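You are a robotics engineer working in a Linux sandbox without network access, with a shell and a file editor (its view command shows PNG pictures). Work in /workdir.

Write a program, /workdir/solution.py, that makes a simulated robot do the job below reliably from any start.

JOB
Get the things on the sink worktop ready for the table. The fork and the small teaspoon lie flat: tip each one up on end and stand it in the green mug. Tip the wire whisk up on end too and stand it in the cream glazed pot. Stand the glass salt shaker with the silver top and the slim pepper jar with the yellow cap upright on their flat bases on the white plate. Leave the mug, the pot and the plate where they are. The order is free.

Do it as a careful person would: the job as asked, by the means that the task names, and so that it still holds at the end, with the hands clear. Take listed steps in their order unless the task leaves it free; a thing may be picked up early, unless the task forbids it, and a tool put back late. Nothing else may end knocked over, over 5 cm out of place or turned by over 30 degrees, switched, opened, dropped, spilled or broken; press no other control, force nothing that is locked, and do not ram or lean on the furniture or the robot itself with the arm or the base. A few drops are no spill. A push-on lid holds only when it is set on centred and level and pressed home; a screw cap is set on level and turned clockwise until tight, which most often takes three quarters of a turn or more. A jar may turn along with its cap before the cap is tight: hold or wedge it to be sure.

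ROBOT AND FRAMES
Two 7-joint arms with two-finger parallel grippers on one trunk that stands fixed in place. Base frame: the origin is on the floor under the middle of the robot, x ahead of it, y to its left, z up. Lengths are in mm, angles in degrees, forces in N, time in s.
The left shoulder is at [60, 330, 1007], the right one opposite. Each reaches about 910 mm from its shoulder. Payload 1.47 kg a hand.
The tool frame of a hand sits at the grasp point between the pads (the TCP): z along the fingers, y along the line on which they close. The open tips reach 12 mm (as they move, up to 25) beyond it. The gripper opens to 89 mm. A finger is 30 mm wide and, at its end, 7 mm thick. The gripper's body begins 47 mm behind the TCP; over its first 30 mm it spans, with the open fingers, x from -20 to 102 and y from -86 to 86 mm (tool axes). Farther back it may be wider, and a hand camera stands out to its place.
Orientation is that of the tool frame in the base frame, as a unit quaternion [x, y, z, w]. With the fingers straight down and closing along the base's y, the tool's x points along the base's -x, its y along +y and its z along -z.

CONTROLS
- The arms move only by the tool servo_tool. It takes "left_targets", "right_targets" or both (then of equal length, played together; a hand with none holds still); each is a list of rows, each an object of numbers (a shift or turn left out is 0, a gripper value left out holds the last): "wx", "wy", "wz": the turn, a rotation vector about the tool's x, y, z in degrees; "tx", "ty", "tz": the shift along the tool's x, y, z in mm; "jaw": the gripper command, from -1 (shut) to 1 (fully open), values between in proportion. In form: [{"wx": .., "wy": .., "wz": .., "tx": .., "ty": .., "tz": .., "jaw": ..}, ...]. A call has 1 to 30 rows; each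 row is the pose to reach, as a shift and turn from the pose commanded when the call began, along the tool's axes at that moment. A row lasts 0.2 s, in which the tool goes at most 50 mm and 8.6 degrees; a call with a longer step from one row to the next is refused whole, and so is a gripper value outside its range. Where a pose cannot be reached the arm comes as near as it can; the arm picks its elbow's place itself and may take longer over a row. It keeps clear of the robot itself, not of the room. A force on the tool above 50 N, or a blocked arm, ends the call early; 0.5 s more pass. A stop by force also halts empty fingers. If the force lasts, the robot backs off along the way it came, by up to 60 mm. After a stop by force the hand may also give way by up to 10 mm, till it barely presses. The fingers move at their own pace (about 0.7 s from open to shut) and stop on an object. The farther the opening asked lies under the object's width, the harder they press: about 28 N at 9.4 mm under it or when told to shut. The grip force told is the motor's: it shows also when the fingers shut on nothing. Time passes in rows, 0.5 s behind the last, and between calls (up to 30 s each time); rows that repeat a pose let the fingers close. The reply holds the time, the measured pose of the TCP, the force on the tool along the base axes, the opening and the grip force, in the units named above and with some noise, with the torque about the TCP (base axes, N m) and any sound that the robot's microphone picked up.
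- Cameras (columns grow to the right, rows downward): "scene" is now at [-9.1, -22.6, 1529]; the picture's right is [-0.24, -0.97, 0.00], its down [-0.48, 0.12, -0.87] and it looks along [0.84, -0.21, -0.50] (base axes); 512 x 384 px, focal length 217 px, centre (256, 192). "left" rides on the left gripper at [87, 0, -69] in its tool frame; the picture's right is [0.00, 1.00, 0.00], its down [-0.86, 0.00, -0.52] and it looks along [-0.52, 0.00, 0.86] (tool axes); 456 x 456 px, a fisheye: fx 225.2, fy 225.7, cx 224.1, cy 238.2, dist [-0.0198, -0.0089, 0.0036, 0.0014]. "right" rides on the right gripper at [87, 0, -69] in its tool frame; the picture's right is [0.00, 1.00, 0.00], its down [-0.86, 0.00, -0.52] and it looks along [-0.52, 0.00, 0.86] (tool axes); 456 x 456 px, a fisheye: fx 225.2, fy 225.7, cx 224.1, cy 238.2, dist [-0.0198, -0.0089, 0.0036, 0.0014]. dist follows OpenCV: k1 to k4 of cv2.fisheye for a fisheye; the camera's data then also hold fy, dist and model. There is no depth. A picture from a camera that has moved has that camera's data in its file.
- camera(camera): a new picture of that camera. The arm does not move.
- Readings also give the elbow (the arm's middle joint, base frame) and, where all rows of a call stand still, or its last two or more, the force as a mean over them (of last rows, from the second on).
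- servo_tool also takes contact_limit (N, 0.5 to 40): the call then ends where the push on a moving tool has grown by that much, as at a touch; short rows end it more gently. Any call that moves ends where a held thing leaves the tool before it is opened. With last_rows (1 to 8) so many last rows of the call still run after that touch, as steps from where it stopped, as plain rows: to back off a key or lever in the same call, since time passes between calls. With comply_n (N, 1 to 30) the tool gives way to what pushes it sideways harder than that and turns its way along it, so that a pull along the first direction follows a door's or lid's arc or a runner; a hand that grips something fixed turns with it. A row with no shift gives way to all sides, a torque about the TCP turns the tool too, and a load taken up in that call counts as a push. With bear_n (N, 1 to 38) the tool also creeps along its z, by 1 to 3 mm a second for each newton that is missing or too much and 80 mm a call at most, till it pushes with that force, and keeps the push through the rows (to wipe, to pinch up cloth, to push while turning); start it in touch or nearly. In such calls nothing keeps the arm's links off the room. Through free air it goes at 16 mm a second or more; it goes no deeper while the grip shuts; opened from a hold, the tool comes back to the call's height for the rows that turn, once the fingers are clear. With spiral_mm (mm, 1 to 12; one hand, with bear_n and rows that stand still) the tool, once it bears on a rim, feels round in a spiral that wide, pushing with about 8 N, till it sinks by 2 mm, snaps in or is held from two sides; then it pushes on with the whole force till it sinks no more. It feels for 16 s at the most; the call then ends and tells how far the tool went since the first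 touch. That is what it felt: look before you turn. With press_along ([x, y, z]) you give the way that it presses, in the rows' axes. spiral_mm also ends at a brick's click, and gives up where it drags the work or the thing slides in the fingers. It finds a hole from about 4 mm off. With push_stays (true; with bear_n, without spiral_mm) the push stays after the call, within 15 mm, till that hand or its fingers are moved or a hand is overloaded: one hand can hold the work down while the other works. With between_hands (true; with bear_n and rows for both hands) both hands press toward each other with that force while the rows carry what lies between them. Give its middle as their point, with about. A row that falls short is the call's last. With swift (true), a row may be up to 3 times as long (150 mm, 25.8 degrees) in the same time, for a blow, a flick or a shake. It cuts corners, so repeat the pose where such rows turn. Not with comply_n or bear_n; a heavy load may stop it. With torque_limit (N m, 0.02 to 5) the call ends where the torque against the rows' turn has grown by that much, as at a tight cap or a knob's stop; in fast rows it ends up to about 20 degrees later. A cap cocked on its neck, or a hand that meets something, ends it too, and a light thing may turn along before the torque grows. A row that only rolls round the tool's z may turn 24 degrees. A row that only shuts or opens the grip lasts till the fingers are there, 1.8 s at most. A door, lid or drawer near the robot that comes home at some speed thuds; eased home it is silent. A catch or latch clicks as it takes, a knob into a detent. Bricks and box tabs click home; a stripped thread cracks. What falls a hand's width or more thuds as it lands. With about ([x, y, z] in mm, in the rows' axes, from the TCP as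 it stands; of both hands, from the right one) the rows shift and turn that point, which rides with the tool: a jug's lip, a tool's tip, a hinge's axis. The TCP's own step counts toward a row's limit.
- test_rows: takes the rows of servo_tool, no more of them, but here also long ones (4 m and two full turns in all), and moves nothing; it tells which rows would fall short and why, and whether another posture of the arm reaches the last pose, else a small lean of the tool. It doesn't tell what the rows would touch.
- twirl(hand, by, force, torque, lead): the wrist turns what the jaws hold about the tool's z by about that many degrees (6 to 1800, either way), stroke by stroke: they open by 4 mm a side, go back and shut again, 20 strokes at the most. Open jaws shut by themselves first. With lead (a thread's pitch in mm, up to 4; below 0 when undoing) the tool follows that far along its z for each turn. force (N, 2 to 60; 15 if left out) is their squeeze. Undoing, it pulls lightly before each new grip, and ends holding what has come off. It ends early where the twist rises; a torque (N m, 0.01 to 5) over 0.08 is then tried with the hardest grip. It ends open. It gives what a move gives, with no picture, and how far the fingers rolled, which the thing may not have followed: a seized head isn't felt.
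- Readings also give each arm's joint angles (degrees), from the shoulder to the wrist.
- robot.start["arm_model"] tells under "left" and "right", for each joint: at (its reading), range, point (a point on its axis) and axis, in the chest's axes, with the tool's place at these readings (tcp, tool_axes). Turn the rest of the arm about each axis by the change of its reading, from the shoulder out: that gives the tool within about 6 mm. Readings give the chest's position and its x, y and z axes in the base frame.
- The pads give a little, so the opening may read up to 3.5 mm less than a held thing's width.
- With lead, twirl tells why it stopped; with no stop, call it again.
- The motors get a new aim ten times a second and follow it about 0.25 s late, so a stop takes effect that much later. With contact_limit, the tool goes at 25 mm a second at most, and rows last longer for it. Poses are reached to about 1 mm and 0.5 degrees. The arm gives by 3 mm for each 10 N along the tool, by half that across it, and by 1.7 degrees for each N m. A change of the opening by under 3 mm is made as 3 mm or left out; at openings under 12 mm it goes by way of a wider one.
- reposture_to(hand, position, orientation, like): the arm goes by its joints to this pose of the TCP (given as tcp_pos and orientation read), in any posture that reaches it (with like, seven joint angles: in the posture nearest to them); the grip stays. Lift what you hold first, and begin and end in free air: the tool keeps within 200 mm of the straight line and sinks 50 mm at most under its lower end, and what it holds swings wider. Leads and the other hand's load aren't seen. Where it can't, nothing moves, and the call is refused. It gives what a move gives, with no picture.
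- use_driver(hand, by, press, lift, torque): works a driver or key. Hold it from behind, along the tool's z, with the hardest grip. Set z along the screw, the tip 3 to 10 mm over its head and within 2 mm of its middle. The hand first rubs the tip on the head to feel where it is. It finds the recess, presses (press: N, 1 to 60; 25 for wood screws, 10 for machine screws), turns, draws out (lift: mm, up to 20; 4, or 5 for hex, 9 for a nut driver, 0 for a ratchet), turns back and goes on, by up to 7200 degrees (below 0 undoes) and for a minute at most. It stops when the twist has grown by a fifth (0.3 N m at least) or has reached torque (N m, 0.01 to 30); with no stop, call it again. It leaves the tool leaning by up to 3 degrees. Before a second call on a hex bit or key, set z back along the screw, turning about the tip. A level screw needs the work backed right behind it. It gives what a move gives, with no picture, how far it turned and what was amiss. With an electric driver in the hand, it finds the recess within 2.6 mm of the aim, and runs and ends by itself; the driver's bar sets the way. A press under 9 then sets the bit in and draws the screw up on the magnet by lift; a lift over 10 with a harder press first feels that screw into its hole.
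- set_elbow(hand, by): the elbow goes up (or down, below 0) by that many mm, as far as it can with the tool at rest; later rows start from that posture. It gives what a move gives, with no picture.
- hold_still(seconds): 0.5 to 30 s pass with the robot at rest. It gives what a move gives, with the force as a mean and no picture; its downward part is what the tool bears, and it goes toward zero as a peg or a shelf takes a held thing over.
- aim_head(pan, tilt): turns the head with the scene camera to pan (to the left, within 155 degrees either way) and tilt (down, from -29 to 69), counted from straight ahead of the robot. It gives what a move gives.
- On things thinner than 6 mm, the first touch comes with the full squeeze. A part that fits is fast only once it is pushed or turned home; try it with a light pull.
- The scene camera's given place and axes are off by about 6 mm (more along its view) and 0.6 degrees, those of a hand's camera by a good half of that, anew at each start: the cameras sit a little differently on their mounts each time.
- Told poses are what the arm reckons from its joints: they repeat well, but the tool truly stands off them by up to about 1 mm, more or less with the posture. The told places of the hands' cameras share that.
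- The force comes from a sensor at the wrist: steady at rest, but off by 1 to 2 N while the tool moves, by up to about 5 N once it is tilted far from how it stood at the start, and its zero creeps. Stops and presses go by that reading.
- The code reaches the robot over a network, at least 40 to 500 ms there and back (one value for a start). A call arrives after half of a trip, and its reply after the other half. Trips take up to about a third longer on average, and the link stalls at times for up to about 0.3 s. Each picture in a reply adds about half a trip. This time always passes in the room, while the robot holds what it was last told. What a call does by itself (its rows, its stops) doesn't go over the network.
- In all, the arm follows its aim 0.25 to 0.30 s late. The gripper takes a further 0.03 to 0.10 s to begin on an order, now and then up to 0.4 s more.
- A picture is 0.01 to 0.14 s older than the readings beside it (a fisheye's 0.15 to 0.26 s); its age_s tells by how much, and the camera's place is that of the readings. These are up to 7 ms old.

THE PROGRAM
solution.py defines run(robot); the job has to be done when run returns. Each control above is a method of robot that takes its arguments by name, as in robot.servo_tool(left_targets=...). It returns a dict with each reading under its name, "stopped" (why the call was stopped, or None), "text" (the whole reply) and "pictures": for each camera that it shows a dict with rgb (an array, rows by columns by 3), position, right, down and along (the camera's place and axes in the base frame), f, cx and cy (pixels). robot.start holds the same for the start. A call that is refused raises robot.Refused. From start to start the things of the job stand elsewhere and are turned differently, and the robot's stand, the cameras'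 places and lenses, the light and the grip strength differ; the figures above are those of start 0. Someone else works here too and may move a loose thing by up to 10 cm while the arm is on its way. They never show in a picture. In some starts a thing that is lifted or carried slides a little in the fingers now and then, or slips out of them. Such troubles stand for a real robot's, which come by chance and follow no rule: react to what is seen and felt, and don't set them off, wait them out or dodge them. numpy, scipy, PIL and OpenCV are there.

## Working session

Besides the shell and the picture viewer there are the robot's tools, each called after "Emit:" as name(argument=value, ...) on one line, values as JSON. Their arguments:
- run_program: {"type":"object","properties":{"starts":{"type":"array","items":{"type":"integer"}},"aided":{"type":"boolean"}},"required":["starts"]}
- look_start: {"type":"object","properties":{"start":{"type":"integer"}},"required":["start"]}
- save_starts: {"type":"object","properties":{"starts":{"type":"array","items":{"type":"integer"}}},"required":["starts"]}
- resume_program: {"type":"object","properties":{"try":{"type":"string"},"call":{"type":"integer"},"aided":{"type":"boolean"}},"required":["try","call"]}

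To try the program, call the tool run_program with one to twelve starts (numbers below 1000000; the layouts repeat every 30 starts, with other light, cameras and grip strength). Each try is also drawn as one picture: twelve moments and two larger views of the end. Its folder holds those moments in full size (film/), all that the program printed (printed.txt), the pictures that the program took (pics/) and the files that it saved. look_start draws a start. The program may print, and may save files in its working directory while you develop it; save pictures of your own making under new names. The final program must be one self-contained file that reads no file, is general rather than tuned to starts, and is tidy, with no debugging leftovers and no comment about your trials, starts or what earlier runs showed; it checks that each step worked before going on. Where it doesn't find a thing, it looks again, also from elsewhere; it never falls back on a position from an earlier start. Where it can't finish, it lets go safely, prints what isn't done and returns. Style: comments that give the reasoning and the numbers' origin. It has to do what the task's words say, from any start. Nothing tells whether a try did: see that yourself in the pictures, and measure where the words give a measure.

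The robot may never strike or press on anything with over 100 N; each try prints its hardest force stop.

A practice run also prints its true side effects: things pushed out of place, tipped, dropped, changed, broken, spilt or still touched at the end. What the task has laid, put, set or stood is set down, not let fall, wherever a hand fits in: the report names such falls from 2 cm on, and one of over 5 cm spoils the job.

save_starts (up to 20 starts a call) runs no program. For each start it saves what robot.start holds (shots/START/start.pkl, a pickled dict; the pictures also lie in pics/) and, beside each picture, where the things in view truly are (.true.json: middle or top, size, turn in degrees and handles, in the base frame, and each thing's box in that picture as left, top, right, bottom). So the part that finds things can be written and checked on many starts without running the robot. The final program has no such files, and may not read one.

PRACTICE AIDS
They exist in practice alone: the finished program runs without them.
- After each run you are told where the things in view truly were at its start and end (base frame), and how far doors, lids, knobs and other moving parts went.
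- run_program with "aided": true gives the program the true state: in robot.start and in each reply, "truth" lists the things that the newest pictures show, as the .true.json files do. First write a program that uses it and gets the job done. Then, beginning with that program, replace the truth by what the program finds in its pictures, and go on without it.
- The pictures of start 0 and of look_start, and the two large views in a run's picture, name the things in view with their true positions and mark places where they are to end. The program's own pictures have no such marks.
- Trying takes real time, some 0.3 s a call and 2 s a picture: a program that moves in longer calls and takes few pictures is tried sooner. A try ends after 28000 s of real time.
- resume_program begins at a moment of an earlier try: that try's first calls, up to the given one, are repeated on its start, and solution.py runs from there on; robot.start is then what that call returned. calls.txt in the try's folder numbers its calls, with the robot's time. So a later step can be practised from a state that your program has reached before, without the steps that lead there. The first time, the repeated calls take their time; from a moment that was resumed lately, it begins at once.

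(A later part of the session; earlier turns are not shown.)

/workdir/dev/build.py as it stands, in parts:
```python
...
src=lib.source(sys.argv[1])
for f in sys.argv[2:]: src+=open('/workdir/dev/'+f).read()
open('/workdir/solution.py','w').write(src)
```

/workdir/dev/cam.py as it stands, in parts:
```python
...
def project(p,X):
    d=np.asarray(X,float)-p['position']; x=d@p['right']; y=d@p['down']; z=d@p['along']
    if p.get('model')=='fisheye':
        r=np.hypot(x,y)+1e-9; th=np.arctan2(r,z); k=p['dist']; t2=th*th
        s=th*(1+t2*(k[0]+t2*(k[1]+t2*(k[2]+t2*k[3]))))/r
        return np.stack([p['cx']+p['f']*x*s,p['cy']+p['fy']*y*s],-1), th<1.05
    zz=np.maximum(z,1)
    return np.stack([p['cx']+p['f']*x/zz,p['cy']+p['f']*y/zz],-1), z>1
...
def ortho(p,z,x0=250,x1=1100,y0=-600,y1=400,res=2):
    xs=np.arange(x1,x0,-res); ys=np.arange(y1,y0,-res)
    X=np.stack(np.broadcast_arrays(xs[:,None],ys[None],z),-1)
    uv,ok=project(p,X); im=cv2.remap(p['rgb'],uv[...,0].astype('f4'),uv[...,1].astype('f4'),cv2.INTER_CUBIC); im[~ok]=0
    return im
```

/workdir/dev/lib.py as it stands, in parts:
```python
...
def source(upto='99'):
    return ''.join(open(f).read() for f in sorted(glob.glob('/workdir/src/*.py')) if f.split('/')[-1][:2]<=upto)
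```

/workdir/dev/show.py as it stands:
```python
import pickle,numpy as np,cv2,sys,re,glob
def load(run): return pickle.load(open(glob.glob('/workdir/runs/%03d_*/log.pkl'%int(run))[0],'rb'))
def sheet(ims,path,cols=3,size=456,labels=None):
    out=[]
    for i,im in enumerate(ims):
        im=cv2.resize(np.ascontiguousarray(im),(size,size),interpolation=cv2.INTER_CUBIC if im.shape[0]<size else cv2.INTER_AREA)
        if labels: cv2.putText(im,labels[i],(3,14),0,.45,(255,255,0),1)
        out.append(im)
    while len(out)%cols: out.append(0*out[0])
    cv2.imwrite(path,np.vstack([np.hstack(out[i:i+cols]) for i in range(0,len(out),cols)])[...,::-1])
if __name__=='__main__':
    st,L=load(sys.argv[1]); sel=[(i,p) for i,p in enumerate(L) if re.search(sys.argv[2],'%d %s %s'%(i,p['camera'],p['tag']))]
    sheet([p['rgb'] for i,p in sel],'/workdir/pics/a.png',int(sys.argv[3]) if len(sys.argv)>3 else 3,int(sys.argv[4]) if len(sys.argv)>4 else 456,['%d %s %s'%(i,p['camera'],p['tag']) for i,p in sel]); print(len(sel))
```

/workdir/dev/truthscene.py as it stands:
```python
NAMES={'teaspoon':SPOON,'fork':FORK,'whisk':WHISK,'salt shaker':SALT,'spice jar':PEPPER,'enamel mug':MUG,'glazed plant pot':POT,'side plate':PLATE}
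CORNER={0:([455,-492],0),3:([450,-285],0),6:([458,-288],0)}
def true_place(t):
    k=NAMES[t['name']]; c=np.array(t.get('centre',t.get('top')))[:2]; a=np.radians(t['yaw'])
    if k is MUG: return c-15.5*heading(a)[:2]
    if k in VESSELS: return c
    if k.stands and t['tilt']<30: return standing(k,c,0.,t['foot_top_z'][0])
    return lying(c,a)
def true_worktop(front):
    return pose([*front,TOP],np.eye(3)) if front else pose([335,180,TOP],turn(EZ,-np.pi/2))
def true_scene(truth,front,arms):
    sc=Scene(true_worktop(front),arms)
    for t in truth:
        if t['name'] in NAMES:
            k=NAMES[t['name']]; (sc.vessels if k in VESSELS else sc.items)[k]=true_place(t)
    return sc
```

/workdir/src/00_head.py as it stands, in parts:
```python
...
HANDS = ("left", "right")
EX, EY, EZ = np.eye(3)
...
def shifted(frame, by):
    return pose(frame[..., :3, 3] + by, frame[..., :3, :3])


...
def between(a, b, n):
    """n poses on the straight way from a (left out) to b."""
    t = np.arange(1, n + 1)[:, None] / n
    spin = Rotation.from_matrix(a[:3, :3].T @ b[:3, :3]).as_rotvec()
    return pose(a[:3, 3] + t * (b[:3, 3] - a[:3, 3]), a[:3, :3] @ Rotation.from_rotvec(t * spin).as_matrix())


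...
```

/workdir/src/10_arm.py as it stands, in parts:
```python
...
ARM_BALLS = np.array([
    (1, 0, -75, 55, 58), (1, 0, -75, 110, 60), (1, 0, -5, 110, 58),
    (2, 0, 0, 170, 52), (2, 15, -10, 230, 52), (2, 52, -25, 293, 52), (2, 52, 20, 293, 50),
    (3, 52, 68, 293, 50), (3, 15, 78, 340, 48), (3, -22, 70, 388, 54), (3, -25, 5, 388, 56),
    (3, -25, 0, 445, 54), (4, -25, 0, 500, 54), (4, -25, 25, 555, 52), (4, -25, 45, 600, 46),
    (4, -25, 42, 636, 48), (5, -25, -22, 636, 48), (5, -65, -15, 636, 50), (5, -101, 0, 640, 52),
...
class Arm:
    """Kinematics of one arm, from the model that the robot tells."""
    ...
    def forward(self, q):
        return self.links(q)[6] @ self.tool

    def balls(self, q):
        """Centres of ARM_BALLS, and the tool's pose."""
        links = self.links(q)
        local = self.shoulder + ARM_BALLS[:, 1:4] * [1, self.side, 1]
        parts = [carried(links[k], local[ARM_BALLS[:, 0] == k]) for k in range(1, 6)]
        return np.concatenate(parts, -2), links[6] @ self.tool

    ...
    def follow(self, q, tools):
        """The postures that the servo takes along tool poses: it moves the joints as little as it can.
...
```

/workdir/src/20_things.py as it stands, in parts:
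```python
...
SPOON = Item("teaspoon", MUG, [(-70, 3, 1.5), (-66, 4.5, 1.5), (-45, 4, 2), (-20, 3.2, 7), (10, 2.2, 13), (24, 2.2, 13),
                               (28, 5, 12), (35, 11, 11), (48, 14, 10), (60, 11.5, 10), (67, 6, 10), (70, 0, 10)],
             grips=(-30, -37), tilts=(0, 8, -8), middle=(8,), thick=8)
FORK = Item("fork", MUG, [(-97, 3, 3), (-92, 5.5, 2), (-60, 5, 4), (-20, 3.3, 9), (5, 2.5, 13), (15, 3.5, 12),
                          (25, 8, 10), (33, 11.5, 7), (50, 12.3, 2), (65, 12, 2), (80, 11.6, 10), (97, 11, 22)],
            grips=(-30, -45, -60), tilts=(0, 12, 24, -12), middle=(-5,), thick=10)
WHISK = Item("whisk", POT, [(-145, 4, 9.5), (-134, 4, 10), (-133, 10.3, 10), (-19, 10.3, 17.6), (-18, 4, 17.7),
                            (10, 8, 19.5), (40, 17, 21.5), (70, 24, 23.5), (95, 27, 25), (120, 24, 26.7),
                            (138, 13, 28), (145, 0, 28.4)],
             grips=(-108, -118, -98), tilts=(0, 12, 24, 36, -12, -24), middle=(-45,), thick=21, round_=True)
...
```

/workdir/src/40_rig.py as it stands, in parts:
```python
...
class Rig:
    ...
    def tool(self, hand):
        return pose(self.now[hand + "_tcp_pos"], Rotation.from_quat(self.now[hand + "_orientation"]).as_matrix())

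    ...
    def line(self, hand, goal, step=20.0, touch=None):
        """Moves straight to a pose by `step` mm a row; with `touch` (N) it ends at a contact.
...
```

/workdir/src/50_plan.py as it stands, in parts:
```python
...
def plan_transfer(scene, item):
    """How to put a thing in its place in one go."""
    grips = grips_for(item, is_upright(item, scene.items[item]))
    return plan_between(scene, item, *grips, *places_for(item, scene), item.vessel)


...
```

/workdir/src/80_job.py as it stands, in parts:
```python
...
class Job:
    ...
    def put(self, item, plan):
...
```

Emit:
run_program(starts=[4,0,13], aided=true)

```text
start 4: the program ran to its end; ended at 394 s after 217 calls; force stops 0; side effects: none; picture: runs/013_start4/film.png
truly, at the start (base frame, mm): teaspoon middle [384.0, 77.0, 917.0], turned -83.0 degrees; enamel mug middle [837.0, 76.0, 950.0], turned 159.0 degrees; fork middle [515.0, 94.0, 921.0], turned -76.0 degrees; whisk middle [540.0, -78.0, 937.0], turned 180.0 degrees; glazed plant pot middle [872.0, -239.0, 1017.0], turned -24.0 degrees; spice jar middle [378.0, -373.0, 960.0], turned 97.0 degrees; side plate top [590.0, -299.0, 916.0], turned 84.0 degrees; salt shaker middle [386.0, -217.0, 954.0], turned -49.0 degrees; lid middle [378.0, -373.0, 1004.0], turned 97.0 degrees
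truly, at the end (base frame, mm): teaspoon middle [871.0, 7.0, 917.0], turned 160.0 degrees; enamel mug middle [837.0, 78.0, 950.0], turned 158.0 degrees; fork middle [884.0, 71.0, 986.0], turned 176.0 degrees; whisk middle [845.0, -251.0, 1036.0], turned 46.0 degrees; glazed plant pot middle [872.0, -239.0, 1017.0], turned -24.0 degrees; spice jar middle [568.0, -277.0, 966.0], turned 122.0 degrees; side plate top [590.0, -299.0, 916.0], turned 84.0 degrees; salt shaker middle [612.0, -320.0, 960.0], turned -64.0 degrees
truly, parts that move: sink unit cupboard door turns from 0 (shut) to 94 (open) degrees: 0 at the start, 0 to 0 on the way, 0 at the end
he commanded pose is now the measured one
SETBACK no way to move the teaspoon
SETBACK no way to move the teaspoon
SETBACK no way to move the teaspoon
== fork left  t 104.8 up [34.2 -0.  94. ] tool z [ 97.6  -0.  -21.8]
touch True [-0.   0.2 -0.4] [-0.2  0.1  0.7]
shut 0.0 22.9 [-1.  -0.1  2.8]
lifted None 0.0 planned centre in tool [-30.    0.3  13.2]
  spy lifted centre in tool [-72.4  72.5  58.4] tilt 0 yaw -75.0 [910.0, 932.0] w 0.0 F [ 0.   0.3 -0.5]
SETBACK the fork is not in the hand
== fork left  t 143.3 up [34.2 -0.  94. ] tool z [ 97.6  -0.  -21.8]
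touch True [ 0.2 -0.6 -0.4] [0.3 0.  0.3]
shut 9.6 28.0 [-0.2 -0.9  2.4]
lifted None 9.6 planned centre in tool [-29.7   0.3  13.9]
  spy lifted centre in tool [-30.4  -0.2  14.5] tilt 0 yaw -75.0 [954.0, 975.0] w 9.6 F [ 0.3  0.  -1. ]
  spy above centre in tool [-29.2   0.3  14.1] tilt 77 yaw 180.0 [1007.0, 1202.0] w 9.6 F [ 0.2 -0.1 -1. ]
touch True [-0.4  0.2 -2.3] [ 0.3 -0.4  0.1]
  placed? ([884.0, 71.0, 986.0], 53, 176.0)
== whisk right  t 200.4 up [-17.1 -29.6  94. ] tool z [97.2 -4.5 23.2]
shut 20.8 27.1 [0.  0.2 0. ]
lifted None 20.8 planned centre in tool [-118.2    0.1   -1.1]
  spy lifted centre in tool [-118.4    0.8    0.6] tilt 0 yaw 180.0 [955.0, 1010.0] w 20.8 F [-0.1  0.  -1.1]
  spy above centre in tool [-118.1    0.     0.4] tilt 103 yaw 53.0 [1133.0, 1429.0] w 20.8 F [-3.5  3.4  5. ]
down stopped in row 5 (right hand): the arm was blocked (forearm on something outside); the commanded pose is now the measured one [  0.8  24.7 161. ]
  placed? ([845.0, -251.0, 1036.0], 116, 46.0)
== salt shaker right  t 272.5 up [ -0.  -0. 100.] tool z [   0.    0. -100.]
shut 37.0 27.8 [-0.3 -0.2 -0.3]
lifted None 37.0 planned centre in tool [ 1.6  0.1 22.9]
  spy lifted centre in tool [ 0.   0.6 22.3] tilt 1 yaw -49.0 [954.0, 1043.0] w 37.0 F [-0.1  0.1 -1.4]
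  spy above centre in tool [-1.   1.  22.8] tilt 0 yaw -64.0 [961.0, 1049.0] w 37.0 F [-0.1 -0.1 -1.4]
touch True [0.6 0.1 0.5] [ 0.  -0.2  0.1]
  placed? ([612.0, -320.0, 960.0], 0, -64.0)
== pepper jar right  t 328.6 up [  0.  -0. 100.] tool z [  5.9 -33.7 -94. ]
shut 42.2 27.8 [-1.7 -0.6 -0.4]
lifted None 42.2 planned centre in tool [ 4.7  0.  21.4]
  spy lifted centre in tool [ 3.7 -0.8 22.6] tilt 0 yaw 98.0 [954.0, 1054.0] w 42.2 F [-1.7 -0.2 -2. ]
  spy above centre in tool [ 4.8 -0.4 21.8] tilt 0 yaw 122.0 [960.0, 1061.0] w 42.2 F [-1.6 -0.5 -1.5]
touch True [ 0.6 -0.2  0.7] [-1.4 -0.5  0.4]
  placed? ([568.0, -277.0, 966.0], 0, 122.0)

start 0: the program ran to its end; ended at 326 s after 213 calls; force stops 0; side effects: none; picture: runs/013_start0/film.png
truly, at the start (base frame, mm): teaspoon middle [509.0, -269.0, 917.0], turned 91.0 degrees; enamel mug middle [542.0, 30.0, 950.0], turned -36.0 degrees; fork middle [565.0, -233.0, 921.0], turned -90.0 degrees; whisk middle [640.0, -270.0, 937.0], turned -92.0 degrees; glazed plant pot middle [826.0, 59.0, 1017.0], turned -86.0 degrees; spice jar middle [646.0, -461.0, 960.0], turned -17.0 degrees; side plate top [883.0, -356.0, 916.0], turned -16.0 degrees; salt shaker middle [767.0, -192.0, 954.0], turned -20.0 degrees
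truly, at the end (base frame, mm): teaspoon middle [558.0, 25.0, 977.0], turned 180.0 degrees; enamel mug middle [542.0, 32.0, 950.0], turned -37.0 degrees; fork middle [547.0, 70.0, 988.0], turned -127.0 degrees; whisk middle [842.0, 19.0, 1037.0], turned 79.0 degrees; glazed plant pot middle [832.0, 48.0, 1017.0], turned -73.0 degrees; spice jar middle [862.0, -333.0, 966.0], turned 39.0 degrees; side plate top [883.0, -356.0, 916.0], turned -16.0 degrees; salt shaker middle [905.0, -376.0, 960.0], turned -34.0 degrees
truly, parts that move: sink unit cupboard door turns from 0 (shut) to 94 (open) degrees: 0 at the start, 0 to 0 on the way, 0 at the end
-0.01, -0.05, -0.02]
right_grip_width: 0.0
right_finger_force: 20.0
right_joint angles: [2.4, 10.5, 18.6, 95.6, 10.7, 77.5, -61.5]
right_elbow: [161.1, -308.9, 1286.1]
chest position: [-0.2, 0.1, 1007.0]
chest axes: [[1.0, 0.0, 0.0], [0.0, 1.0, 0.0], [0.0, 0.0, 1.0]]
head pan, tilt: [-13.7, 29.8]
stopped (right hand): the held thing left the tool; the commanded pose is now the measured one
SETBACK stopped (right hand): the held thing left the tool; the commanded pose is now the measured one
== fork right  t 111.6 up [ 8.9 33.  94. ] tool z [68.4 72.9  3.3]
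touch True [ 0.5 -0.1 -0.1] [-0.5  0.2  0.5]
shut 10.1 28.0 [-0.2 -1.1  3.7]
lifted None 10.1 planned centre in tool [-42.5   0.2   8.2]
  spy lifted centre in tool [-43.1  -0.9   8.6] tilt 0 yaw -96.0 [953.0, 975.0] w 10.1 F [ 0.1 -0.3 -1.1]
  spy above centre in tool [-43.6  -0.9   8.4] tilt 80 yaw -88.0 [1007.0, 1204.0] w 10.1 F [ 0.1  0.1 -0.8]
touch True [ 0.3  0.1 -3.7] [ 0.4  0.1 -0.1]
  placed? ([547.0, 70.0, 988.0], 53, -127.0)
== whisk right  t 163.0 up [-33.    8.9  94. ] tool z [71.8 69.5  3.4]
SETBACK the whisk has moved
== whisk right  t 175.8 up [-17.1 -29.6  94. ] tool z [82.7 43.4 35.7]
shut 20.6 27.8 [ 0.4 -0.1  0.1]
lifted None 20.6 planned centre in tool [-118.5    0.    -0.5]
  spy lifted centre in tool [-119.4   -0.1    8.3] tilt 4 yaw -93.0 [939.0, 1011.0] w 20.6 F [ 0.4 -0.1 -1.1]
  spy above centre in tool [-121.7   -2.2    7.9] tilt 113 yaw 55.0 [1135.0, 1426.0] w 20.6 F [ 0.2 -0.4 -0.2]
touch True [-2.1 -3.8 12.4] [-0.1 -0.1 -0.8]
  placed? ([842.0, 19.0, 1037.0], 116, 79.0)
== salt shaker right  t 234.0 up [  0.  -0. 100.] tool z [ 76.6  -0.  -64.3]
shut 37.4 27.9 [ 0.6 -0.1  0.1]
lifted None 37.4 planned centre in tool [-8.2 -0.4 19.6]
  spy lifted centre in tool [-9.3 -1.1 18.6] tilt 0 yaw -19.0 [954.0, 1043.0] w 37.4 F [ 0.3 -0.2 -1.2]
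  spy above centre in tool [-12.1  -2.1  21.1] tilt 0 yaw -34.0 [957.0, 1045.0] w 37.1 F [ 0.6 -0.3 -0.9]
touch True [ 0.1 -0.5  4.7] [0.7 0.  0.8]
  placed? ([905.0, -376.0, 960.0], 0, -34.0)
== pepper jar right  t 274.2 up [  0.  -0. 100.] tool z [ 53.9 -19.6 -81.9]
shut 42.7 28.0 [0.5 0.  0.1]
lifted None 42.7 planned centre in tool [ 6.7  0.5 19.1]
  spy lifted centre in tool [ 7.2  0.4 20.4] tilt 0 yaw -16.0 [955.0, 1055.0] w 42.7 F [ 0.1 -0.4 -1.4]
  spy above centre in tool [ 7.3  1.3 20.6] tilt 0 yaw 39.0 [961.0, 1061.0] w 42.7 F [ 0.3 -0.5 -1.3]
touch True [-0.3 -0.  -0.1] [ 0.4 -0.4  0.4]
  placed? ([862.0, -333.0, 966.0], 0, 39.0)

start 13: the program ran to its end; ended at 352 s after 216 calls; force stops 0; side effects: none; picture: runs/013_start13/film.png
truly, at the start (base frame, mm): teaspoon middle [531.0, 144.0, 917.0], turned -166.0 degrees; enamel mug middle [866.0, 105.0, 950.0], turned -167.0 degrees; fork middle [619.0, 85.0, 921.0], turned -180.0 degrees; whisk middle [619.0, 20.0, 937.0], turned 180.0 degrees; glazed plant pot middle [909.0, -120.0, 1017.0], turned 90.0 degrees; spice jar middle [425.0, -310.0, 960.0], turned -77.0 degrees; side plate top [671.0, -147.0, 916.0], turned -3.0 degrees; salt shaker middle [383.0, -64.0, 954.0], turned 46.0 degrees; lid middle [425.0, -310.0, 1004.0], turned -77.0 degrees
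truly, at the end (base frame, mm): teaspoon middle [902.0, 92.0, 970.0], turned -171.0 degrees; enamel mug middle [870.0, 104.0, 950.0], turned -169.0 degrees; fork middle [919.0, 111.0, 988.0], turned 172.0 degrees; whisk middle [890.0, -139.0, 1035.0], turned 46.0 degrees; glazed plant pot middle [909.0, -120.0, 1017.0], turned 90.0 degrees; spice jar middle [640.0, -148.0, 966.0], turned -37.0 degrees; salt shaker middle [702.0, -147.0, 960.0], turned -14.0 degrees
truly, parts that move: sink unit cupboard door turns from 0 (shut) to 94 (open) degrees: 0 at the start, 0 to 0 on the way, 0 at the end; tap spout turns from 0 (shut) to 60 (open) degrees: 0 at the start, 0 to 0 on the way, 0 at the end; tap lever turns from 0 (shut) to 40 (open) degrees: -0 at the start, -0 to -0 on the way, -0 at the end
7.8   0.4  18.3] tilt 71 yaw 167.0 [1007.0, 1145.0] w 8.8 F [-0.9 -1.2  1.5]
touch True [ 0.4  0.  -7.2] [-0.3 -1.3  2.4]
  placed? ([902.0, 100.0, 968.0], 52, -176.0)
== fork left  t 93.2 up [33.  -8.9 94. ] tool z [ 94.3 -25.3 -21.8]
touch True [ 0.4  0.3 -0.1] [0.1 0.1 0.7]
shut 9.7 21.4 [0.  0.7 3.4]
lifted None 9.7 planned centre in tool [-30.6   0.7  14.1]
  spy lifted centre in tool [-30.5   1.1  14.7] tilt 0 yaw 180.0 [953.0, 975.0] w 9.7 F [ 0.3 -0.3 -0.3]
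  spy above centre in tool [-30.8   0.3  14.7] tilt 78 yaw 166.0 [1006.0, 1201.0] w 9.7 F [-0.3 -1.2  1.5]
touch False [ 0.1  0.3 -8.9] [-0.2 -1.7  2.9]
  placed? ([919.0, 111.0, 988.0], 54, 172.0)
== whisk right relay t 143.3 up [ 86.4 -49.9  -6.5] tool z [ 18.  -10.4 -97.8]
shut 20.4 20.8 [-0.2  0.  -0.4]
lifted None 20.4 planned centre in tool [-41.8  -0.6  -6.5]
  spy lifted centre in tool [-42.4   1.4  -4.7] tilt 1 yaw 179.0 [954.0, 1008.0] w 20.4 F [ 0.   0.1 -1.3]
  spy above centre in tool [-41.8   1.4  -5.3] tilt 1 yaw 149.0 [954.0, 1009.0] w 20.4 F [ 0.  -0.4 -0.9]
touch True [ 0.3 -0.3 -0.3] [ 0.2 -0.3 -0.3]
== whisk right  t 193.6 up [-24.2 -24.2  94. ] tool z [91.1 20.6 35.7]
shut 20.9 20.2 [-0.2 -0.1  0.1]
lifted None 20.9 planned centre in tool [-118.3   -0.    -0.2]
  spy lifted centre in tool [-117.9    1.     1.3] tilt 0 yaw 149.0 [954.0, 1008.0] w 20.9 F [ 0.3  0.2 -0.9]
  spy above centre in tool [-118.     0.9    2.5] tilt 111 yaw 41.0 [1134.0, 1427.0] w 20.9 F [-1.   1.1 -1.9]
touch True [-0.4 -0.2  1.2] [-0.7  0.8 -0.9]
  placed? ([890.0, -139.0, 1035.0], 125, 46.0)
== salt shaker right  t 254.6 up [ -0.  -0. 100.] tool z [ 17.1  29.6 -94. ]
shut 37.7 21.2 [-0.4 -0.1 -0.3]
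lifted None 37.7 planned centre in tool [ 6.2 -0.5 20.6]
  spy lifted centre in tool [ 3.7  0.4 21.7] tilt 0 yaw 47.0 [955.0, 1043.0] w 37.7 F [-0.1  0.  -1.7]
  spy above centre in tool [ 4.2  0.3 21.8] tilt 0 yaw -13.0 [961.0, 1049.0] w 37.7 F [-0.3  0.3 -1.5]
touch True [ 0.6 -0.  -0. ] [-0.4  0.3 -0.3]
  placed? ([702.0, -147.0, 960.0], 0, -14.0)
== pepper jar right  t 298.2 up [ -0.   0. 100.] tool z [  -0.    0. -100.]
shut 42.0 20.5 [-0.6  0.  -0.3]
lifted None 42.0 planned centre in tool [-0.1 -0.  22.1]
  spy lifted centre in tool [ 0.   0.5 23.5] tilt 1 yaw -77.0 [954.0, 1055.0] w 42.0 F [-0.1  0.  -1.7]
  spy above centre in tool [-0.1  0.5 22.9] tilt 0 yaw -37.0 [961.0, 1061.0] w 42.0 F [-0.1  0.2 -1.6]
touch True [ 0.3 -0.4  0.7] [ 0.1 -0.3 -0.4]
  placed? ([640.0, -148.0, 966.0], 0, -37.0)
```

```bash
cd /workdir; for r in runs/013* runs/014* runs/015*; do echo "#### $r"; cut -c1-200 $r/printed.txt; done
```

```text
#### runs/013_start0
== teaspoon right  t 21.6 up [ 24.2 -24.2  94. ] tool z [ 66.7 -66.7 -33. ]
touch True [0.8 0.2 0.1] [-0.3 -0.5  0.2]
shut 8.8 27.7 [-0.3 -0.1  3.6]
lifted None 8.8 planned centre in tool [-36.4   0.6  18.7]
  spy lifted centre in tool [-35.5   0.7  18.7] tilt 2 yaw 91.0 [952.0, 968.0] w 8.8 F [ 0.2  0.1 -0.6]
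  spy above centre in tool [-35.8   0.1  17.2] tilt 71 yaw 134.0 [1010.0, 1147.0] w 8.8 F [-0.2 -0.4  0.1]
touch True [ 0.6 -0.6 -5.1] [ 0.6 -0.6 -0.6]
  placed? ([553.0, 14.0, 979.0], 70, 138.0)
== fork right  t 72.9 up [-8.9 33.  94. ] tool z [-23.5  87.8 -41.6]
touch True [ 0.  -0.2 -0.1] [-0.1 -0.7  0.9]
shut 10.8 27.8 [-0.4 -0.1  3.6]
lifted None 10.8 planned centre in tool [-46.   -0.3  26.8]
  spy lifted centre in tool [-46.   -0.7  27. ] tilt 0 yaw -90.0 [953.0, 976.0] w 10.8 F [-0.1 -0.4 -0.6]
clock: 102.8
left_tcp_pos: [199.8, 269.9, 1349.9]
left_orientation: [0.0, 1.0, 0.0, 0.0]
left_contact_force: [0.2, -0.2, 0.1]
left_ft_torque: [0.03, 0.02, 0.0]
left_grip_width: 88.9
left_finger_force: 0.1
left_joint angles: [45.8, -29.2, -7.3, 70.1, -5.5, 138.8, -144.7]
left_elbow: [-2.9, 405.1, 1287.8]
right_tcp_pos: [529.0, -108.1, 1025.3]
right_orientation: [0.762, 0.636, 0.017, -0.122]
right_contact_force: [-0.3, 0.0, 0.1]
right_ft_torque: [-0.01, -0.05, -0.02]
right_grip_width: 0.0
right_finger_force: 20.0
right_joint angles: [2.4, 10.5, 18.6, 95.6, 10.7, 77.5, -61.5]
right_elbow: [161.1, -308.9, 1286.1]
chest position: [-0.2, 0.1, 1007.0]
chest axes: [[1.0, 0.0, 0.0], [0.0, 1.0, 0.0], [0.0, 0.0, 1.0]]
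head pan, tilt: [-13.7, 29.8]
stopped (right hand): the held thing left the tool; the commanded pose is now the measured one
SETBACK stopped (right hand): the held thing left the tool; the commanded pose is now the measured one
== fork right  t 111.6 up [ 8.9 33.  94. ] tool z [68.4 72.9  3.3]
touch True [ 0.5 -0.1 -0.1] [-0.5  0.2  0.5]
shut 10.1 28.0 [-0.2 -1.1  3.7]
lifted None 10.1 planned centre in tool [-42.5   0.2   8.2]
  spy lifted centre in tool [-43.1  -0.9   8.6] tilt 0 yaw -96.0 [953.0, 975.0] w 10.1 F [ 0.1 -0.3 -1.1]
  spy above centre in tool [-43.6  -0.9   8.4] tilt 80 yaw -88.0 [1007.0, 1204.0] w 10.1 F [ 0.1  0.1 -0.8]
touch True [ 0.3  0.1 -3.7] [ 0.4  0.1 -0.1]
  placed? ([547.0, 70.0, 988.0], 53, -127.0)
== whisk right  t 163.0 up [-33.    8.9  94. ] tool z [71.8 69.5  3.4]
SETBACK the whisk has moved
== whisk right  t 175.8 up [-17.1 -29.6  94. ] tool z [82.7 43.4 35.7]
shut 20.6 27.8 [ 0.4 -0.1  0.1]
lifted None 20.6 planned centre in tool [-118.5    0.    -0.5]
  spy lifted centre in tool [-119.4   -0.1    8.3] tilt 4 yaw -93.0 [939.0, 1011.0] w 20.6 F [ 0.4 -0.1 -1.1]
  spy above centre in tool [-121.7   -2.2    7.9] tilt 113 yaw 55.0 [1135.0, 1426.0] w 20.6 F [ 0.2 -0.4 -0.2]
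touch True [-2.1 -3.8 12.4] [-0.1 -0.1 -0.8]
  placed? ([842.0, 19.0, 1037.0], 116, 79.0)
== salt shaker right  t 234.0 up [  0.  -0. 100.] tool z [ 76.6  -0.  -64.3]
shut 37.4 27.9 [ 0.6 -0.1  0.1]
lifted None 37.4 planned centre in tool [-8.2 -0.4 19.6]
  spy lifted centre in tool [-9.3 -1.1 18.6] tilt 0 yaw -19.0 [954.0, 1043.0] w 37.4 F [ 0.3 -0.2 -1.2]
  spy above centre in tool [-12.1  -2.1  21.1] tilt 0 yaw -34.0 [957.0, 1045.0] w 37.1 F [ 0.6 -0.3 -0.9]
touch True [ 0.1 -0.5  4.7] [0.7 0.  0.8]
  placed? ([905.0, -376.0, 960.0], 0, -34.0)
== pepper jar right  t 274.2 up [  0.  -0. 100.] tool z [ 53.9 -19.6 -81.9]
shut 42.7 28.0 [0.5 0.  0.1]
lifted None 42.7 planned centre in tool [ 6.7  0.5 19.1]
  spy lifted centre in tool [ 7.2  0.4 20.4] tilt 0 yaw -16.0 [955.0, 1055.0] w 42.7 F [ 0.1 -0.4 -1.4]
  spy above centre in tool [ 7.3  1.3 20.6] tilt 0 yaw 39.0 [961.0, 1061.0] w 42.7 F [ 0.3 -0.5 -1.3]
touch True [-0.3 -0.  -0.1] [ 0.4 -0.4  0.4]
  placed? ([862.0, -333.0, 966.0], 0, 39.0)
#### runs/013_start13
== teaspoon left  t 36.8 up [33.  -8.9 94. ] tool z [ 91.2 -24.4 -33. ]
touch True [ 0.2 -0.2  0.2] [0.5 0.  0.2]
shut 8.8 21.0 [0.3 0.4 3. ]
lifted None 8.8 planned centre in tool [-37.4  -0.1  18.5]
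  spy lifted centre in tool [-36.9   0.1  17.7] tilt 5 yaw -166.0 [952.0, 969.0] w 8.8 F [ 0.2  0.3 -0.3]
  spy above centre in tool [-37.8   0.4  18.3] tilt 71 yaw 167.0 [1007.0, 1145.0] w 8.8 F [-0.9 -1.2  1.5]
touch True [ 0.4  0.  -7.2] [-0.3 -1.3  2.4]
  placed? ([902.0, 100.0, 968.0], 52, -176.0)
== fork left  t 93.2 up [33.  -8.9 94. ] tool z [ 94.3 -25.3 -21.8]
touch True [ 0.4  0.3 -0.1] [0.1 0.1 0.7]
shut 9.7 21.4 [0.  0.7 3.4]
lifted None 9.7 planned centre in tool [-30.6   0.7  14.1]
  spy lifted centre in tool [-30.5   1.1  14.7] tilt 0 yaw 180.0 [953.0, 975.0] w 9.7 F [ 0.3 -0.3 -0.3]
  spy above centre in tool [-30.8   0.3  14.7] tilt 78 yaw 166.0 [1006.0, 1201.0] w 9.7 F [-0.3 -1.2  1.5]
touch False [ 0.1  0.3 -8.9] [-0.2 -1.7  2.9]
  placed? ([919.0, 111.0, 988.0], 54, 172.0)
== whisk right relay t 143.3 up [ 86.4 -49.9  -6.5] tool z [ 18.  -10.4 -97.8]
shut 20.4 20.8 [-0.2  0.  -0.4]
lifted None 20.4 planned centre in tool [-41.8  -0.6  -6.5]
  spy lifted centre in tool [-42.4   1.4  -4.7] tilt 1 yaw 179.0 [954.0, 1008.0] w 20.4 F [ 0.   0.1 -1.3]
  spy above centre in tool [-41.8   1.4  -5.3] tilt 1 yaw 149.0 [954.0, 1009.0] w 20.4 F [ 0.  -0.4 -0.9]
touch True [ 0.3 -0.3 -0.3] [ 0.2 -0.3 -0.3]
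== whisk right  t 193.6 up [-24.2 -24.2  94. ] tool z [91.1 20.6 35.7]
shut 20.9 20.2 [-0.2 -0.1  0.1]
lifted None 20.9 planned centre in tool [-118.3   -0.    -0.2]
  spy lifted centre in tool [-117.9    1.     1.3] tilt 0 yaw 149.0 [954.0, 1008.0] w 20.9 F [ 0.3  0.2 -0.9]
  spy above centre in tool [-118.     0.9    2.5] tilt 111 yaw 41.0 [1134.0, 1427.0] w 20.9 F [-1.   1.1 -1.9]
touch True [-0.4 -0.2  1.2] [-0.7  0.8 -0.9]
  placed? ([890.0, -139.0, 1035.0], 125, 46.0)
== salt shaker right  t 254.6 up [ -0.  -0. 100.] tool z [ 17.1  29.6 -94. ]
shut 37.7 21.2 [-0.4 -0.1 -0.3]
lifted None 37.7 planned centre in tool [ 6.2 -0.5 20.6]
  spy lifted centre in tool [ 3.7  0.4 21.7] tilt 0 yaw 47.0 [955.0, 1043.0] w 37.7 F [-0.1  0.  -1.7]
  spy above centre in tool [ 4.2  0.3 21.8] tilt 0 yaw -13.0 [961.0, 1049.0] w 37.7 F [-0.3  0.3 -1.5]
touch True [ 0.6 -0.  -0. ] [-0.4  0.3 -0.3]
  placed? ([702.0, -147.0, 960.0], 0, -14.0)
== pepper jar right  t 298.2 up [ -0.   0. 100.] tool z [  -0.    0. -100.]
shut 42.0 20.5 [-0.6  0.  -0.3]
lifted None 42.0 planned centre in tool [-0.1 -0.  22.1]
  spy lifted centre in tool [ 0.   0.5 23.5] tilt 1 yaw -77.0 [954.0, 1055.0] w 42.0 F [-0.1  0.  -1.7]
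  spy above centre in tool [-0.1  0.5 22.9] tilt 0 yaw -37.0 [961.0, 1061.0] w 42.0 F [-0.1  0.2 -1.6]
touch True [ 0.3 -0.4  0.7] [ 0.1 -0.3 -0.4]
  placed? ([640.0, -148.0, 966.0], 0, -37.0)
#### runs/013_start4
== teaspoon left  t 39.4 up [33.  -8.9 94. ] tool z [ 91.2 -24.4 -33. ]
touch True [ 0.4 -0.1 -0.1] [ 0.1 -0.1  0.5]
shut 8.9 28.2 [-0.9 -0.3  4.1]
lifted None 8.9 planned centre in tool [-36.4  -0.2  18.8]
  spy lifted centre in tool [-35.7   0.1  18.4] tilt 1 yaw -84.0 [952.0, 968.0] w 8.9 F [-0.3 -0.1 -0.4]
clock: 81.1
left_tcp_pos: [830.9, 41.6, 1109.0]
left_orientation: [0.885, 0.081, 0.427, 0.165]
left_contact_force: [-0.3, 1.0, -1.2]
left_ft_torque: [-0.08, -0.1, -0.07]
left_grip_width: 0.0
left_finger_force: 22.4
left_joint angles: [13.4, 40.3, 11.7, 63.5, -24.6, 23.6, 46.7]
left_elbow: [280.1, 266.7, 1197.0]
right_tcp_pos: [200.6, -328.7, 1349.3]
right_orientation: [-0.259, 0.966, 0.0, 0.001]
right_contact_force: [0.1, 0.6, -0.3]
right_ft_torque: [-0.06, 0.0, -0.01]
right_grip_width: 88.8
right_finger_force: 0.1
right_joint angles: [-43.6, -32.6, 12.0, 70.4, 10.4, 141.1, 124.7]
right_elbow: [-16.0, -243.1, 1280.9]
chest position: [0.4, 0.3, 1007.1]
chest axes: [[1.0, 0.0, -0.0004], [0.0, 1.0, -0.0003], [0.0004, 0.0003, 1.0]]
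head pan, tilt: [-4.5, 38.0]
heard: thud, thud
stopped (left hand): the held thing left the tool; the commanded pose is now the measured one
SETBACK stopped (left hand): the held thing left the tool; the commanded pose is now the measured one
SETBACK no way to move the teaspoon
SETBACK no way to move the teaspoon
SETBACK no way to move the teaspoon
== fork left  t 104.8 up [34.2 -0.  94. ] tool z [ 97.6  -0.  -21.8]
touch True [-0.   0.2 -0.4] [-0.2  0.1  0.7]
shut 0.0 22.9 [-1.  -0.1  2.8]
lifted None 0.0 planned centre in tool [-30.    0.3  13.2]
  spy lifted centre in tool [-72.4  72.5  58.4] tilt 0 yaw -75.0 [910.0, 932.0] w 0.0 F [ 0.   0.3 -0.5]
SETBACK the fork is not in the hand
== fork left  t 143.3 up [34.2 -0.  94. ] tool z [ 97.6  -0.  -21.8]
touch True [ 0.2 -0.6 -0.4] [0.3 0.  0.3]
shut 9.6 28.0 [-0.2 -0.9  2.4]
lifted None 9.6 planned centre in tool [-29.7   0.3  13.9]
  spy lifted centre in tool [-30.4  -0.2  14.5] tilt 0 yaw -75.0 [954.0, 975.0] w 9.6 F [ 0.3  0.  -1. ]
  spy above centre in tool [-29.2   0.3  14.1] tilt 77 yaw 180.0 [1007.0, 1202.0] w 9.6 F [ 0.2 -0.1 -1. ]
touch True [-0.4  0.2 -2.3] [ 0.3 -0.4  0.1]
  placed? ([884.0, 71.0, 986.0], 53, 176.0)
== whisk right  t 200.4 up [-17.1 -29.6  94. ] tool z [97.2 -4.5 23.2]
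shut 20.8 27.1 [0.  0.2 0. ]
lifted None 20.8 planned centre in tool [-118.2    0.1   -1.1]
  spy lifted centre in tool [-118.4    0.8    0.6] tilt 0 yaw 180.0 [955.0, 1010.0] w 20.8 F [-0.1  0.  -1.1]
  spy above centre in tool [-118.1    0.     0.4] tilt 103 yaw 53.0 [1133.0, 1429.0] w 20.8 F [-3.5  3.4  5. ]
down stopped in row 5 (right hand): the arm was blocked (forearm on something outside); the commanded pose is now the measured one [  0.8  24.7 161. ]
  placed? ([845.0, -251.0, 1036.0], 116, 46.0)
== salt shaker right  t 272.5 up [ -0.  -0. 100.] tool z [   0.    0. -100.]
shut 37.0 27.8 [-0.3 -0.2 -0.3]
lifted None 37.0 planned centre in tool [ 1.6  0.1 22.9]
  spy lifted centre in tool [ 0.   0.6 22.3] tilt 1 yaw -49.0 [954.0, 1043.0] w 37.0 F [-0.1  0.1 -1.4]
  spy above centre in tool [-1.   1.  22.8] tilt 0 yaw -64.0 [961.0, 1049.0] w 37.0 F [-0.1 -0.1 -1.4]
touch True [0.6 0.1 0.5] [ 0.  -0.2  0.1]
  placed? ([612.0, -320.0, 960.0], 0, -64.0)
== pepper jar right  t 328.6 up [  0.  -0. 100.] tool z [  5.9 -33.7 -94. ]
shut 42.2 27.8 [-1.7 -0.6 -0.4]
lifted None 42.2 planned centre in tool [ 4.7  0.  21.4]
  spy lifted centre in tool [ 3.7 -0.8 22.6] tilt 0 yaw 98.0 [954.0, 1054.0] w 42.2 F [-1.7 -0.2 -2. ]
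  spy above centre in tool [ 4.8 -0.4 21.8] tilt 0 yaw 122.0 [960.0, 1061.0] w 42.2 F [-1.6 -0.5 -1.5]
touch True [ 0.6 -0.2  0.7] [-1.4 -0.5  0.4]
  placed? ([568.0, -277.0, 966.0], 0, 122.0)
#### runs/014*
#### runs/015*cut: 'runs/014*/printed.txt': No such file or directory
cut: 'runs/015*/printed.txt': No such file or directory
```

```bash
cd /workdir/dev && sed -i "s#def load(run).*#def load(run,s='*'): return pickle.load(open(glob.glob('/workdir/runs/%03d_start%s/log.pkl'%(int(run),s))[0],'rb'))#; s#st,L=load(sys.argv\[1\])#st,L=load(*sys.argv[1].split('_'))#" show.py && cat > /tmp/x.py <<'E'
import sys; sys.path.insert(0,'/workdir/dev')
from show import *; from cam import *; import lib; exec(lib.source('50'))
np.set_printoptions(precision=0,suppress=True,linewidth=170)
st,L=load(13,4)
for i,p in enumerate(L):
    if p['tag']=='above whisk':
        a=Arm(st,'right'); q=p['joints']['right']; c,t=a.balls(q); print(np.degrees(q)); print(np.c_[c,c[:,1]-ARM_BALLS[:,4],c[:,2]-ARM_BALLS[:,4]][8:]); k=i
ims=[L[k]['rgb'],ortho(L[2],910,250,1100,-600,250,2),ortho(L[3],910,250,1100,-600,250,2)]
for im in ims[1:]:
    for y in range(-600,250,100): cv2.line(im,((250-y)//2,0),((250-y)//2,425),(255,0,0),1); cv2.putText(im,str(y),((250-y)//2,420),0,.4,(255,255,0))
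sheet(ims,'/workdir/pics/a.png',3,520)
E
python3 /tmp/x.py
```

```text
[-11.  32.  36.  64.  38. -28. -42.]
[[ 331. -399. 1241. -447. 1193.]
 [ 378. -386. 1277. -440. 1223.]
 [ 357. -329. 1301. -385. 1245.]
 [ 408. -304. 1301. -358. 1247.]
 [ 459. -284. 1299. -338. 1245.]
 [ 515. -278. 1277. -330. 1225.]
 [ 561. -272. 1259. -318. 1213.]
 [ 594. -257. 1261. -305. 1213.]
 [ 582. -224. 1314. -272. 1266.]
 [ 577. -262. 1328. -312. 1278.]
 [ 578. -301. 1335. -353. 1283.]
 [ 627. -303. 1346. -355. 1294.]]
[-11.  32.  36.  64.  38. -28. -42.]
[[ 331. -399. 1241. -447. 1193.]
 [ 378. -386. 1277. -440. 1223.]
 [ 357. -329. 1301. -385. 1245.]
 [ 408. -304. 1301. -358. 1247.]
 [ 459. -284. 1299. -338. 1245.]
 [ 515. -278. 1277. -330. 1225.]
 [ 561. -272. 1259. -318. 1213.]
 [ 594. -257. 1261. -305. 1213.]
 [ 582. -224. 1314. -272. 1266.]
 [ 577. -262. 1328. -312. 1278.]
 [ 578. -301. 1335. -353. 1283.]
 [ 627. -303. 1346. -355. 1294.]]
```

View /workdir/pics/a.png

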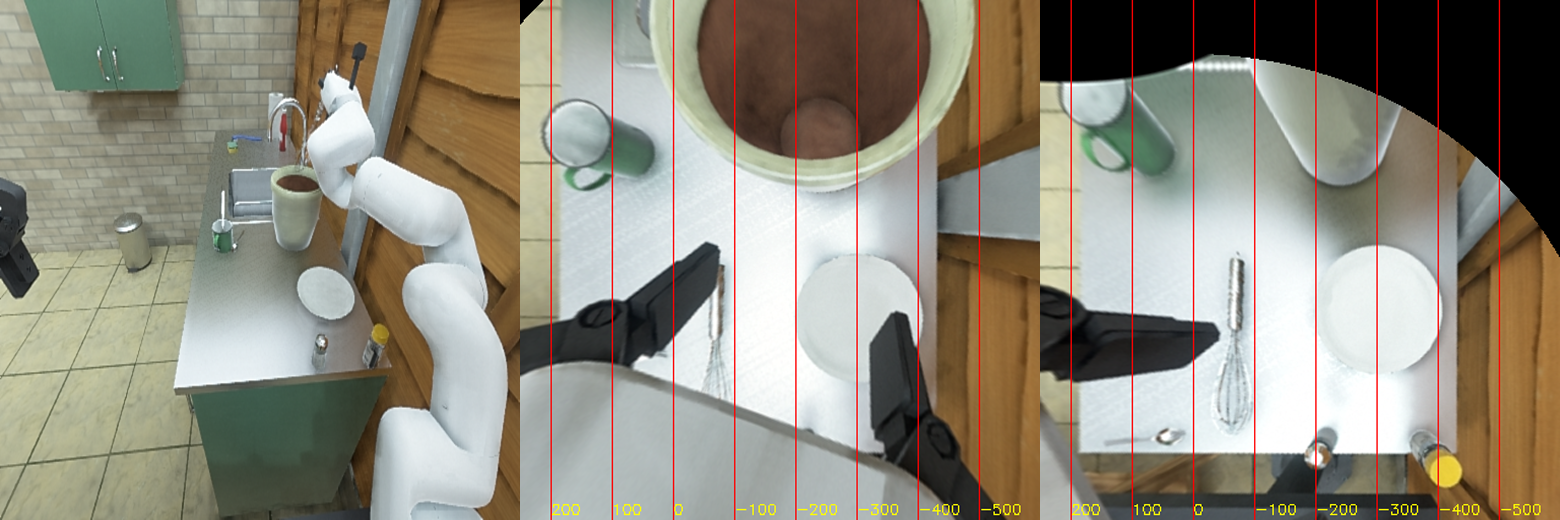

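View /workdir/runs/013_start4/film.png

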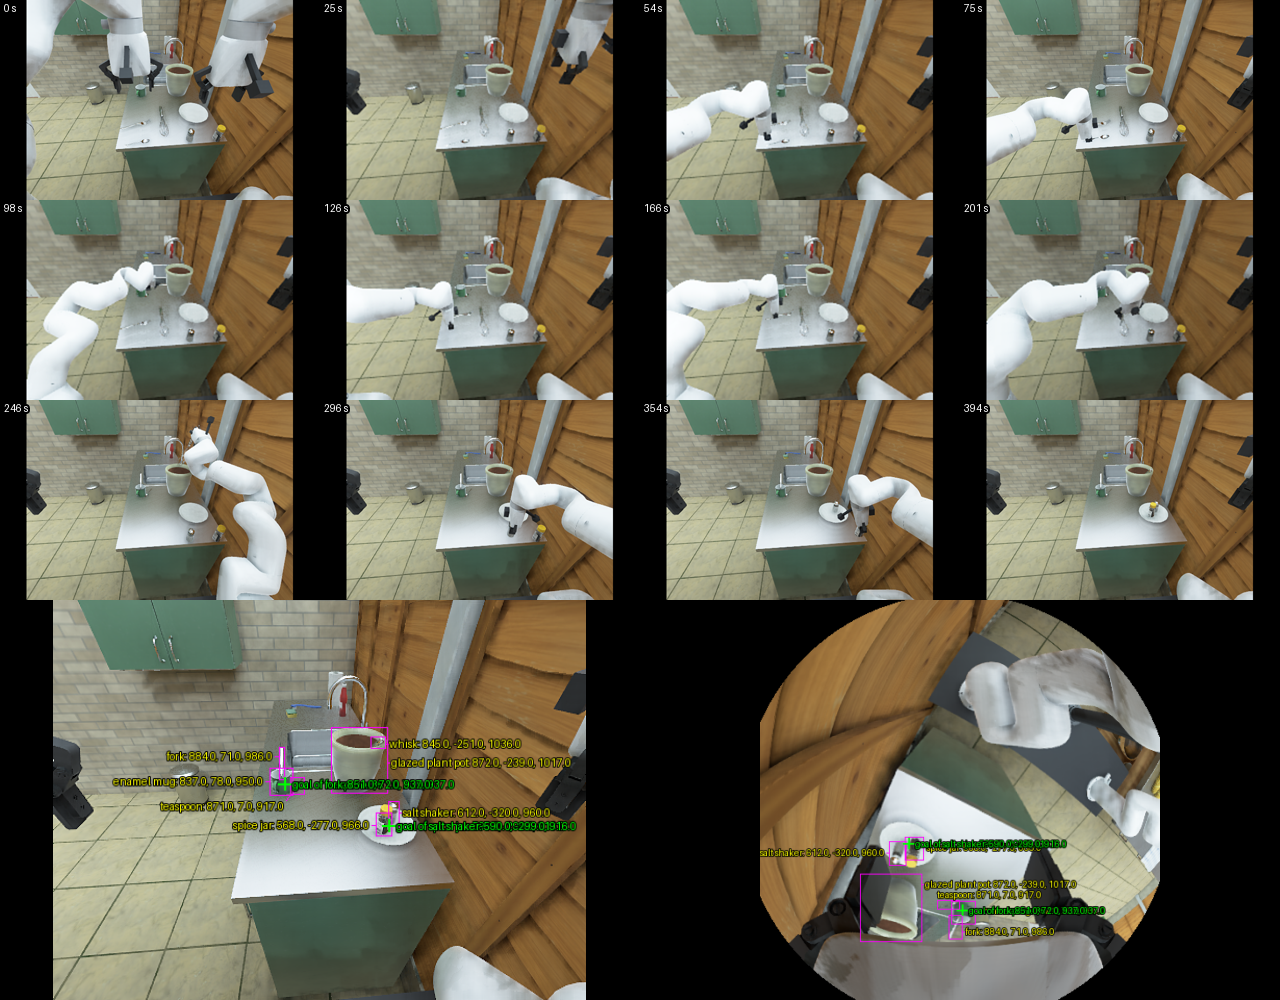

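```bash
cd /workdir/dev && cat > /tmp/x.py <<'E'
import sys; sys.path.insert(0,'/workdir/dev')
from show import *; from cam import *; import lib; exec(lib.source('50'))
np.set_printoptions(precision=0,suppress=True,linewidth=170)
st,L=load(13,4)
p=[p for p in L if p['tag']=='above whisk'][0]
a=Arm(st,'right'); q=p['joints']['right']; t=a.forward(q)
path=a.follow(q,between(t,shifted(t,-227*EZ),10))
for q in path:
    c,t=a.balls(q); k=np.argmin(c[:,1]-ARM_BALLS[:,4]); print(np.degrees(q),t[2,3].round(),k,c[k],(c[:,1]-ARM_BALLS[:,4]).min().round())
# the fence, rectified onto planes at several y from two cameras
import glob,json
ims=[]
def wall(p,y):
    xs=np.arange(0,1200,3.); zs=np.arange(1700,700,-3.)
    X=np.stack(np.broadcast_arrays(xs[None],y,zs[:,None]),-1); uv,ok=project(p,X)
    im=cv2.remap(p['rgb'],uv[...,0].astype('f4'),uv[...,1].astype('f4'),cv2.INTER_CUBIC); im[~ok]=0; return im
best=sorted(L,key=lambda p:p['along'][1])[:6]
for p in best: print(p['tag'],p['position'],np.array(p['along'])*100)
sheet([p['rgb'] for p in best],'/workdir/pics/a.png',3,456)
E
python3 /tmp/x.py; grep -n -B3 -A3 "servo" ../runs/013_start4/calls.txt | sed -n 1,5p; tail -3 ../runs/013_start4/calls.txt
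```

```text
[-16.  33.  42.  70.  31. -32. -37.] 1368.0 7 [ 278. -409. 1207.] -459.0
[-19.  34.  45.  75.  26. -35. -33.] 1346.0 7 [ 279. -418. 1202.] -468.0
[-21.  35.  47.  79.  22. -39. -30.] 1323.0 7 [ 280. -425. 1197.] -475.0
[-23.  37.  48.  82.  19. -42. -28.] 1300.0 7 [ 282. -431. 1191.] -481.0
[-24.  38.  49.  84.  16. -45. -26.] 1278.0 7 [ 285. -437. 1184.] -487.0
[-25.  40.  49.  87.  13. -47. -24.] 1255.0 7 [ 289. -441. 1177.] -491.0
[-25.  42.  49.  88.  11. -50. -23.] 1232.0 7 [ 293. -445. 1168.] -495.0
[-25.  44.  49.  90.   8. -53. -22.] 1209.0 7 [ 297. -449. 1159.] -499.0
[-25.  46.  49.  91.   6. -55. -21.] 1187.0 7 [ 302. -452. 1149.] -502.0
[-25.  48.  48.  92.   4. -57. -21.] 1164.0 7 [ 307. -454. 1138.] -504.0
above pepper jar [ 548. -171. 1068.] [ 13. -77. -63.]
lifted pepper jar [ 405. -268. 1061.] [-20. -76. -62.]
hover pepper jar [ 406. -269. 1092.] [-20. -75. -63.]
check pepper jar [ 611. -170. 1153.] [-12. -69. -72.]
hover teaspoon [ 370.  200. 1079.] [  6. -51. -86.]
lifted teaspoon [ 369.  200. 1048.] [  6. -51. -86.]
22-22 39.7 s camera
23-23 44.3 s reposture_to
24-24 46.2 s reposture_to
25:25 48.1 s servo_tool
26-26 54.5 s reposture_to
215 391.6 s camera
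216 393.2 s hold_still
217 393.5 s camera
```

```bash
cd /workdir/dev && cat > /tmp/x.py <<'E'
import sys; sys.path.insert(0,'/workdir/dev')
from show import *; from cam import *; import lib; exec(lib.source('50')); exec(open('truthscene.py').read())
np.set_printoptions(precision=0,suppress=True,linewidth=170)
st,L=load(13,4)
arms={h:Arm(st,h) for h in HANDS}
T={t['name']:t for p in L[:4] for t in p['truth']}
sc=true_scene(T.values(),None,arms); del sc.items[FORK],sc.items[SPOON]
p=plan_transfer(sc,WHISK); print(np.degrees(p.put.q),p.put.above[:3,3],p.put.tool[:3,2]*100)
a=arms['right']; q=p.put.q; t=a.forward(q)
for q in a.follow(q,between(t,shifted(t,-227*EZ),10)):
    c,t=a.balls(q); k=np.argmin(c[:,1]-ARM_BALLS[:,4]); print(np.degrees(q),t[2,3].round(),k,c[k],(c[:,1]-ARM_BALLS[:,4]).min().round())
E
python3 /tmp/x.py
```

```text
[ 14.  28. -15.  73.  12. -23.  13.] [ 813. -311. 1391.] [97. -5. 23.]
[ 13.  28. -14.  76.  11. -27.  13.] 1368.0 8 [ 296. -374. 1276.] -422.0
[ 13.  28. -13.  80.  10. -31.  14.] 1345.0 8 [ 299. -375. 1271.] -423.0
[ 12.  29. -12.  83.  10. -34.  14.] 1323.0 8 [ 303. -375. 1266.] -423.0
[ 12.  29. -12.  85.   9. -37.  15.] 1300.0 8 [ 307. -375. 1260.] -423.0
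[ 12.  31. -11.  87.   9. -41.  15.] 1277.0 8 [ 313. -375. 1253.] -423.0
[ 12.  32. -11.  89.   9. -44.  16.] 1255.0 8 [ 319. -375. 1245.] -423.0
[ 11.  33. -11.  90.   8. -47.  17.] 1232.0 8 [ 325. -374. 1237.] -422.0
[ 11.  35. -11.  92.   8. -49.  17.] 1209.0 8 [ 332. -373. 1228.] -421.0
[ 11.  37. -10.  92.   8. -52.  18.] 1186.0 8 [ 339. -373. 1218.] -421.0
[ 11.  39. -10.  93.   8. -55.  18.] 1164.0 8 [ 347. -372. 1207.] -420.0
```

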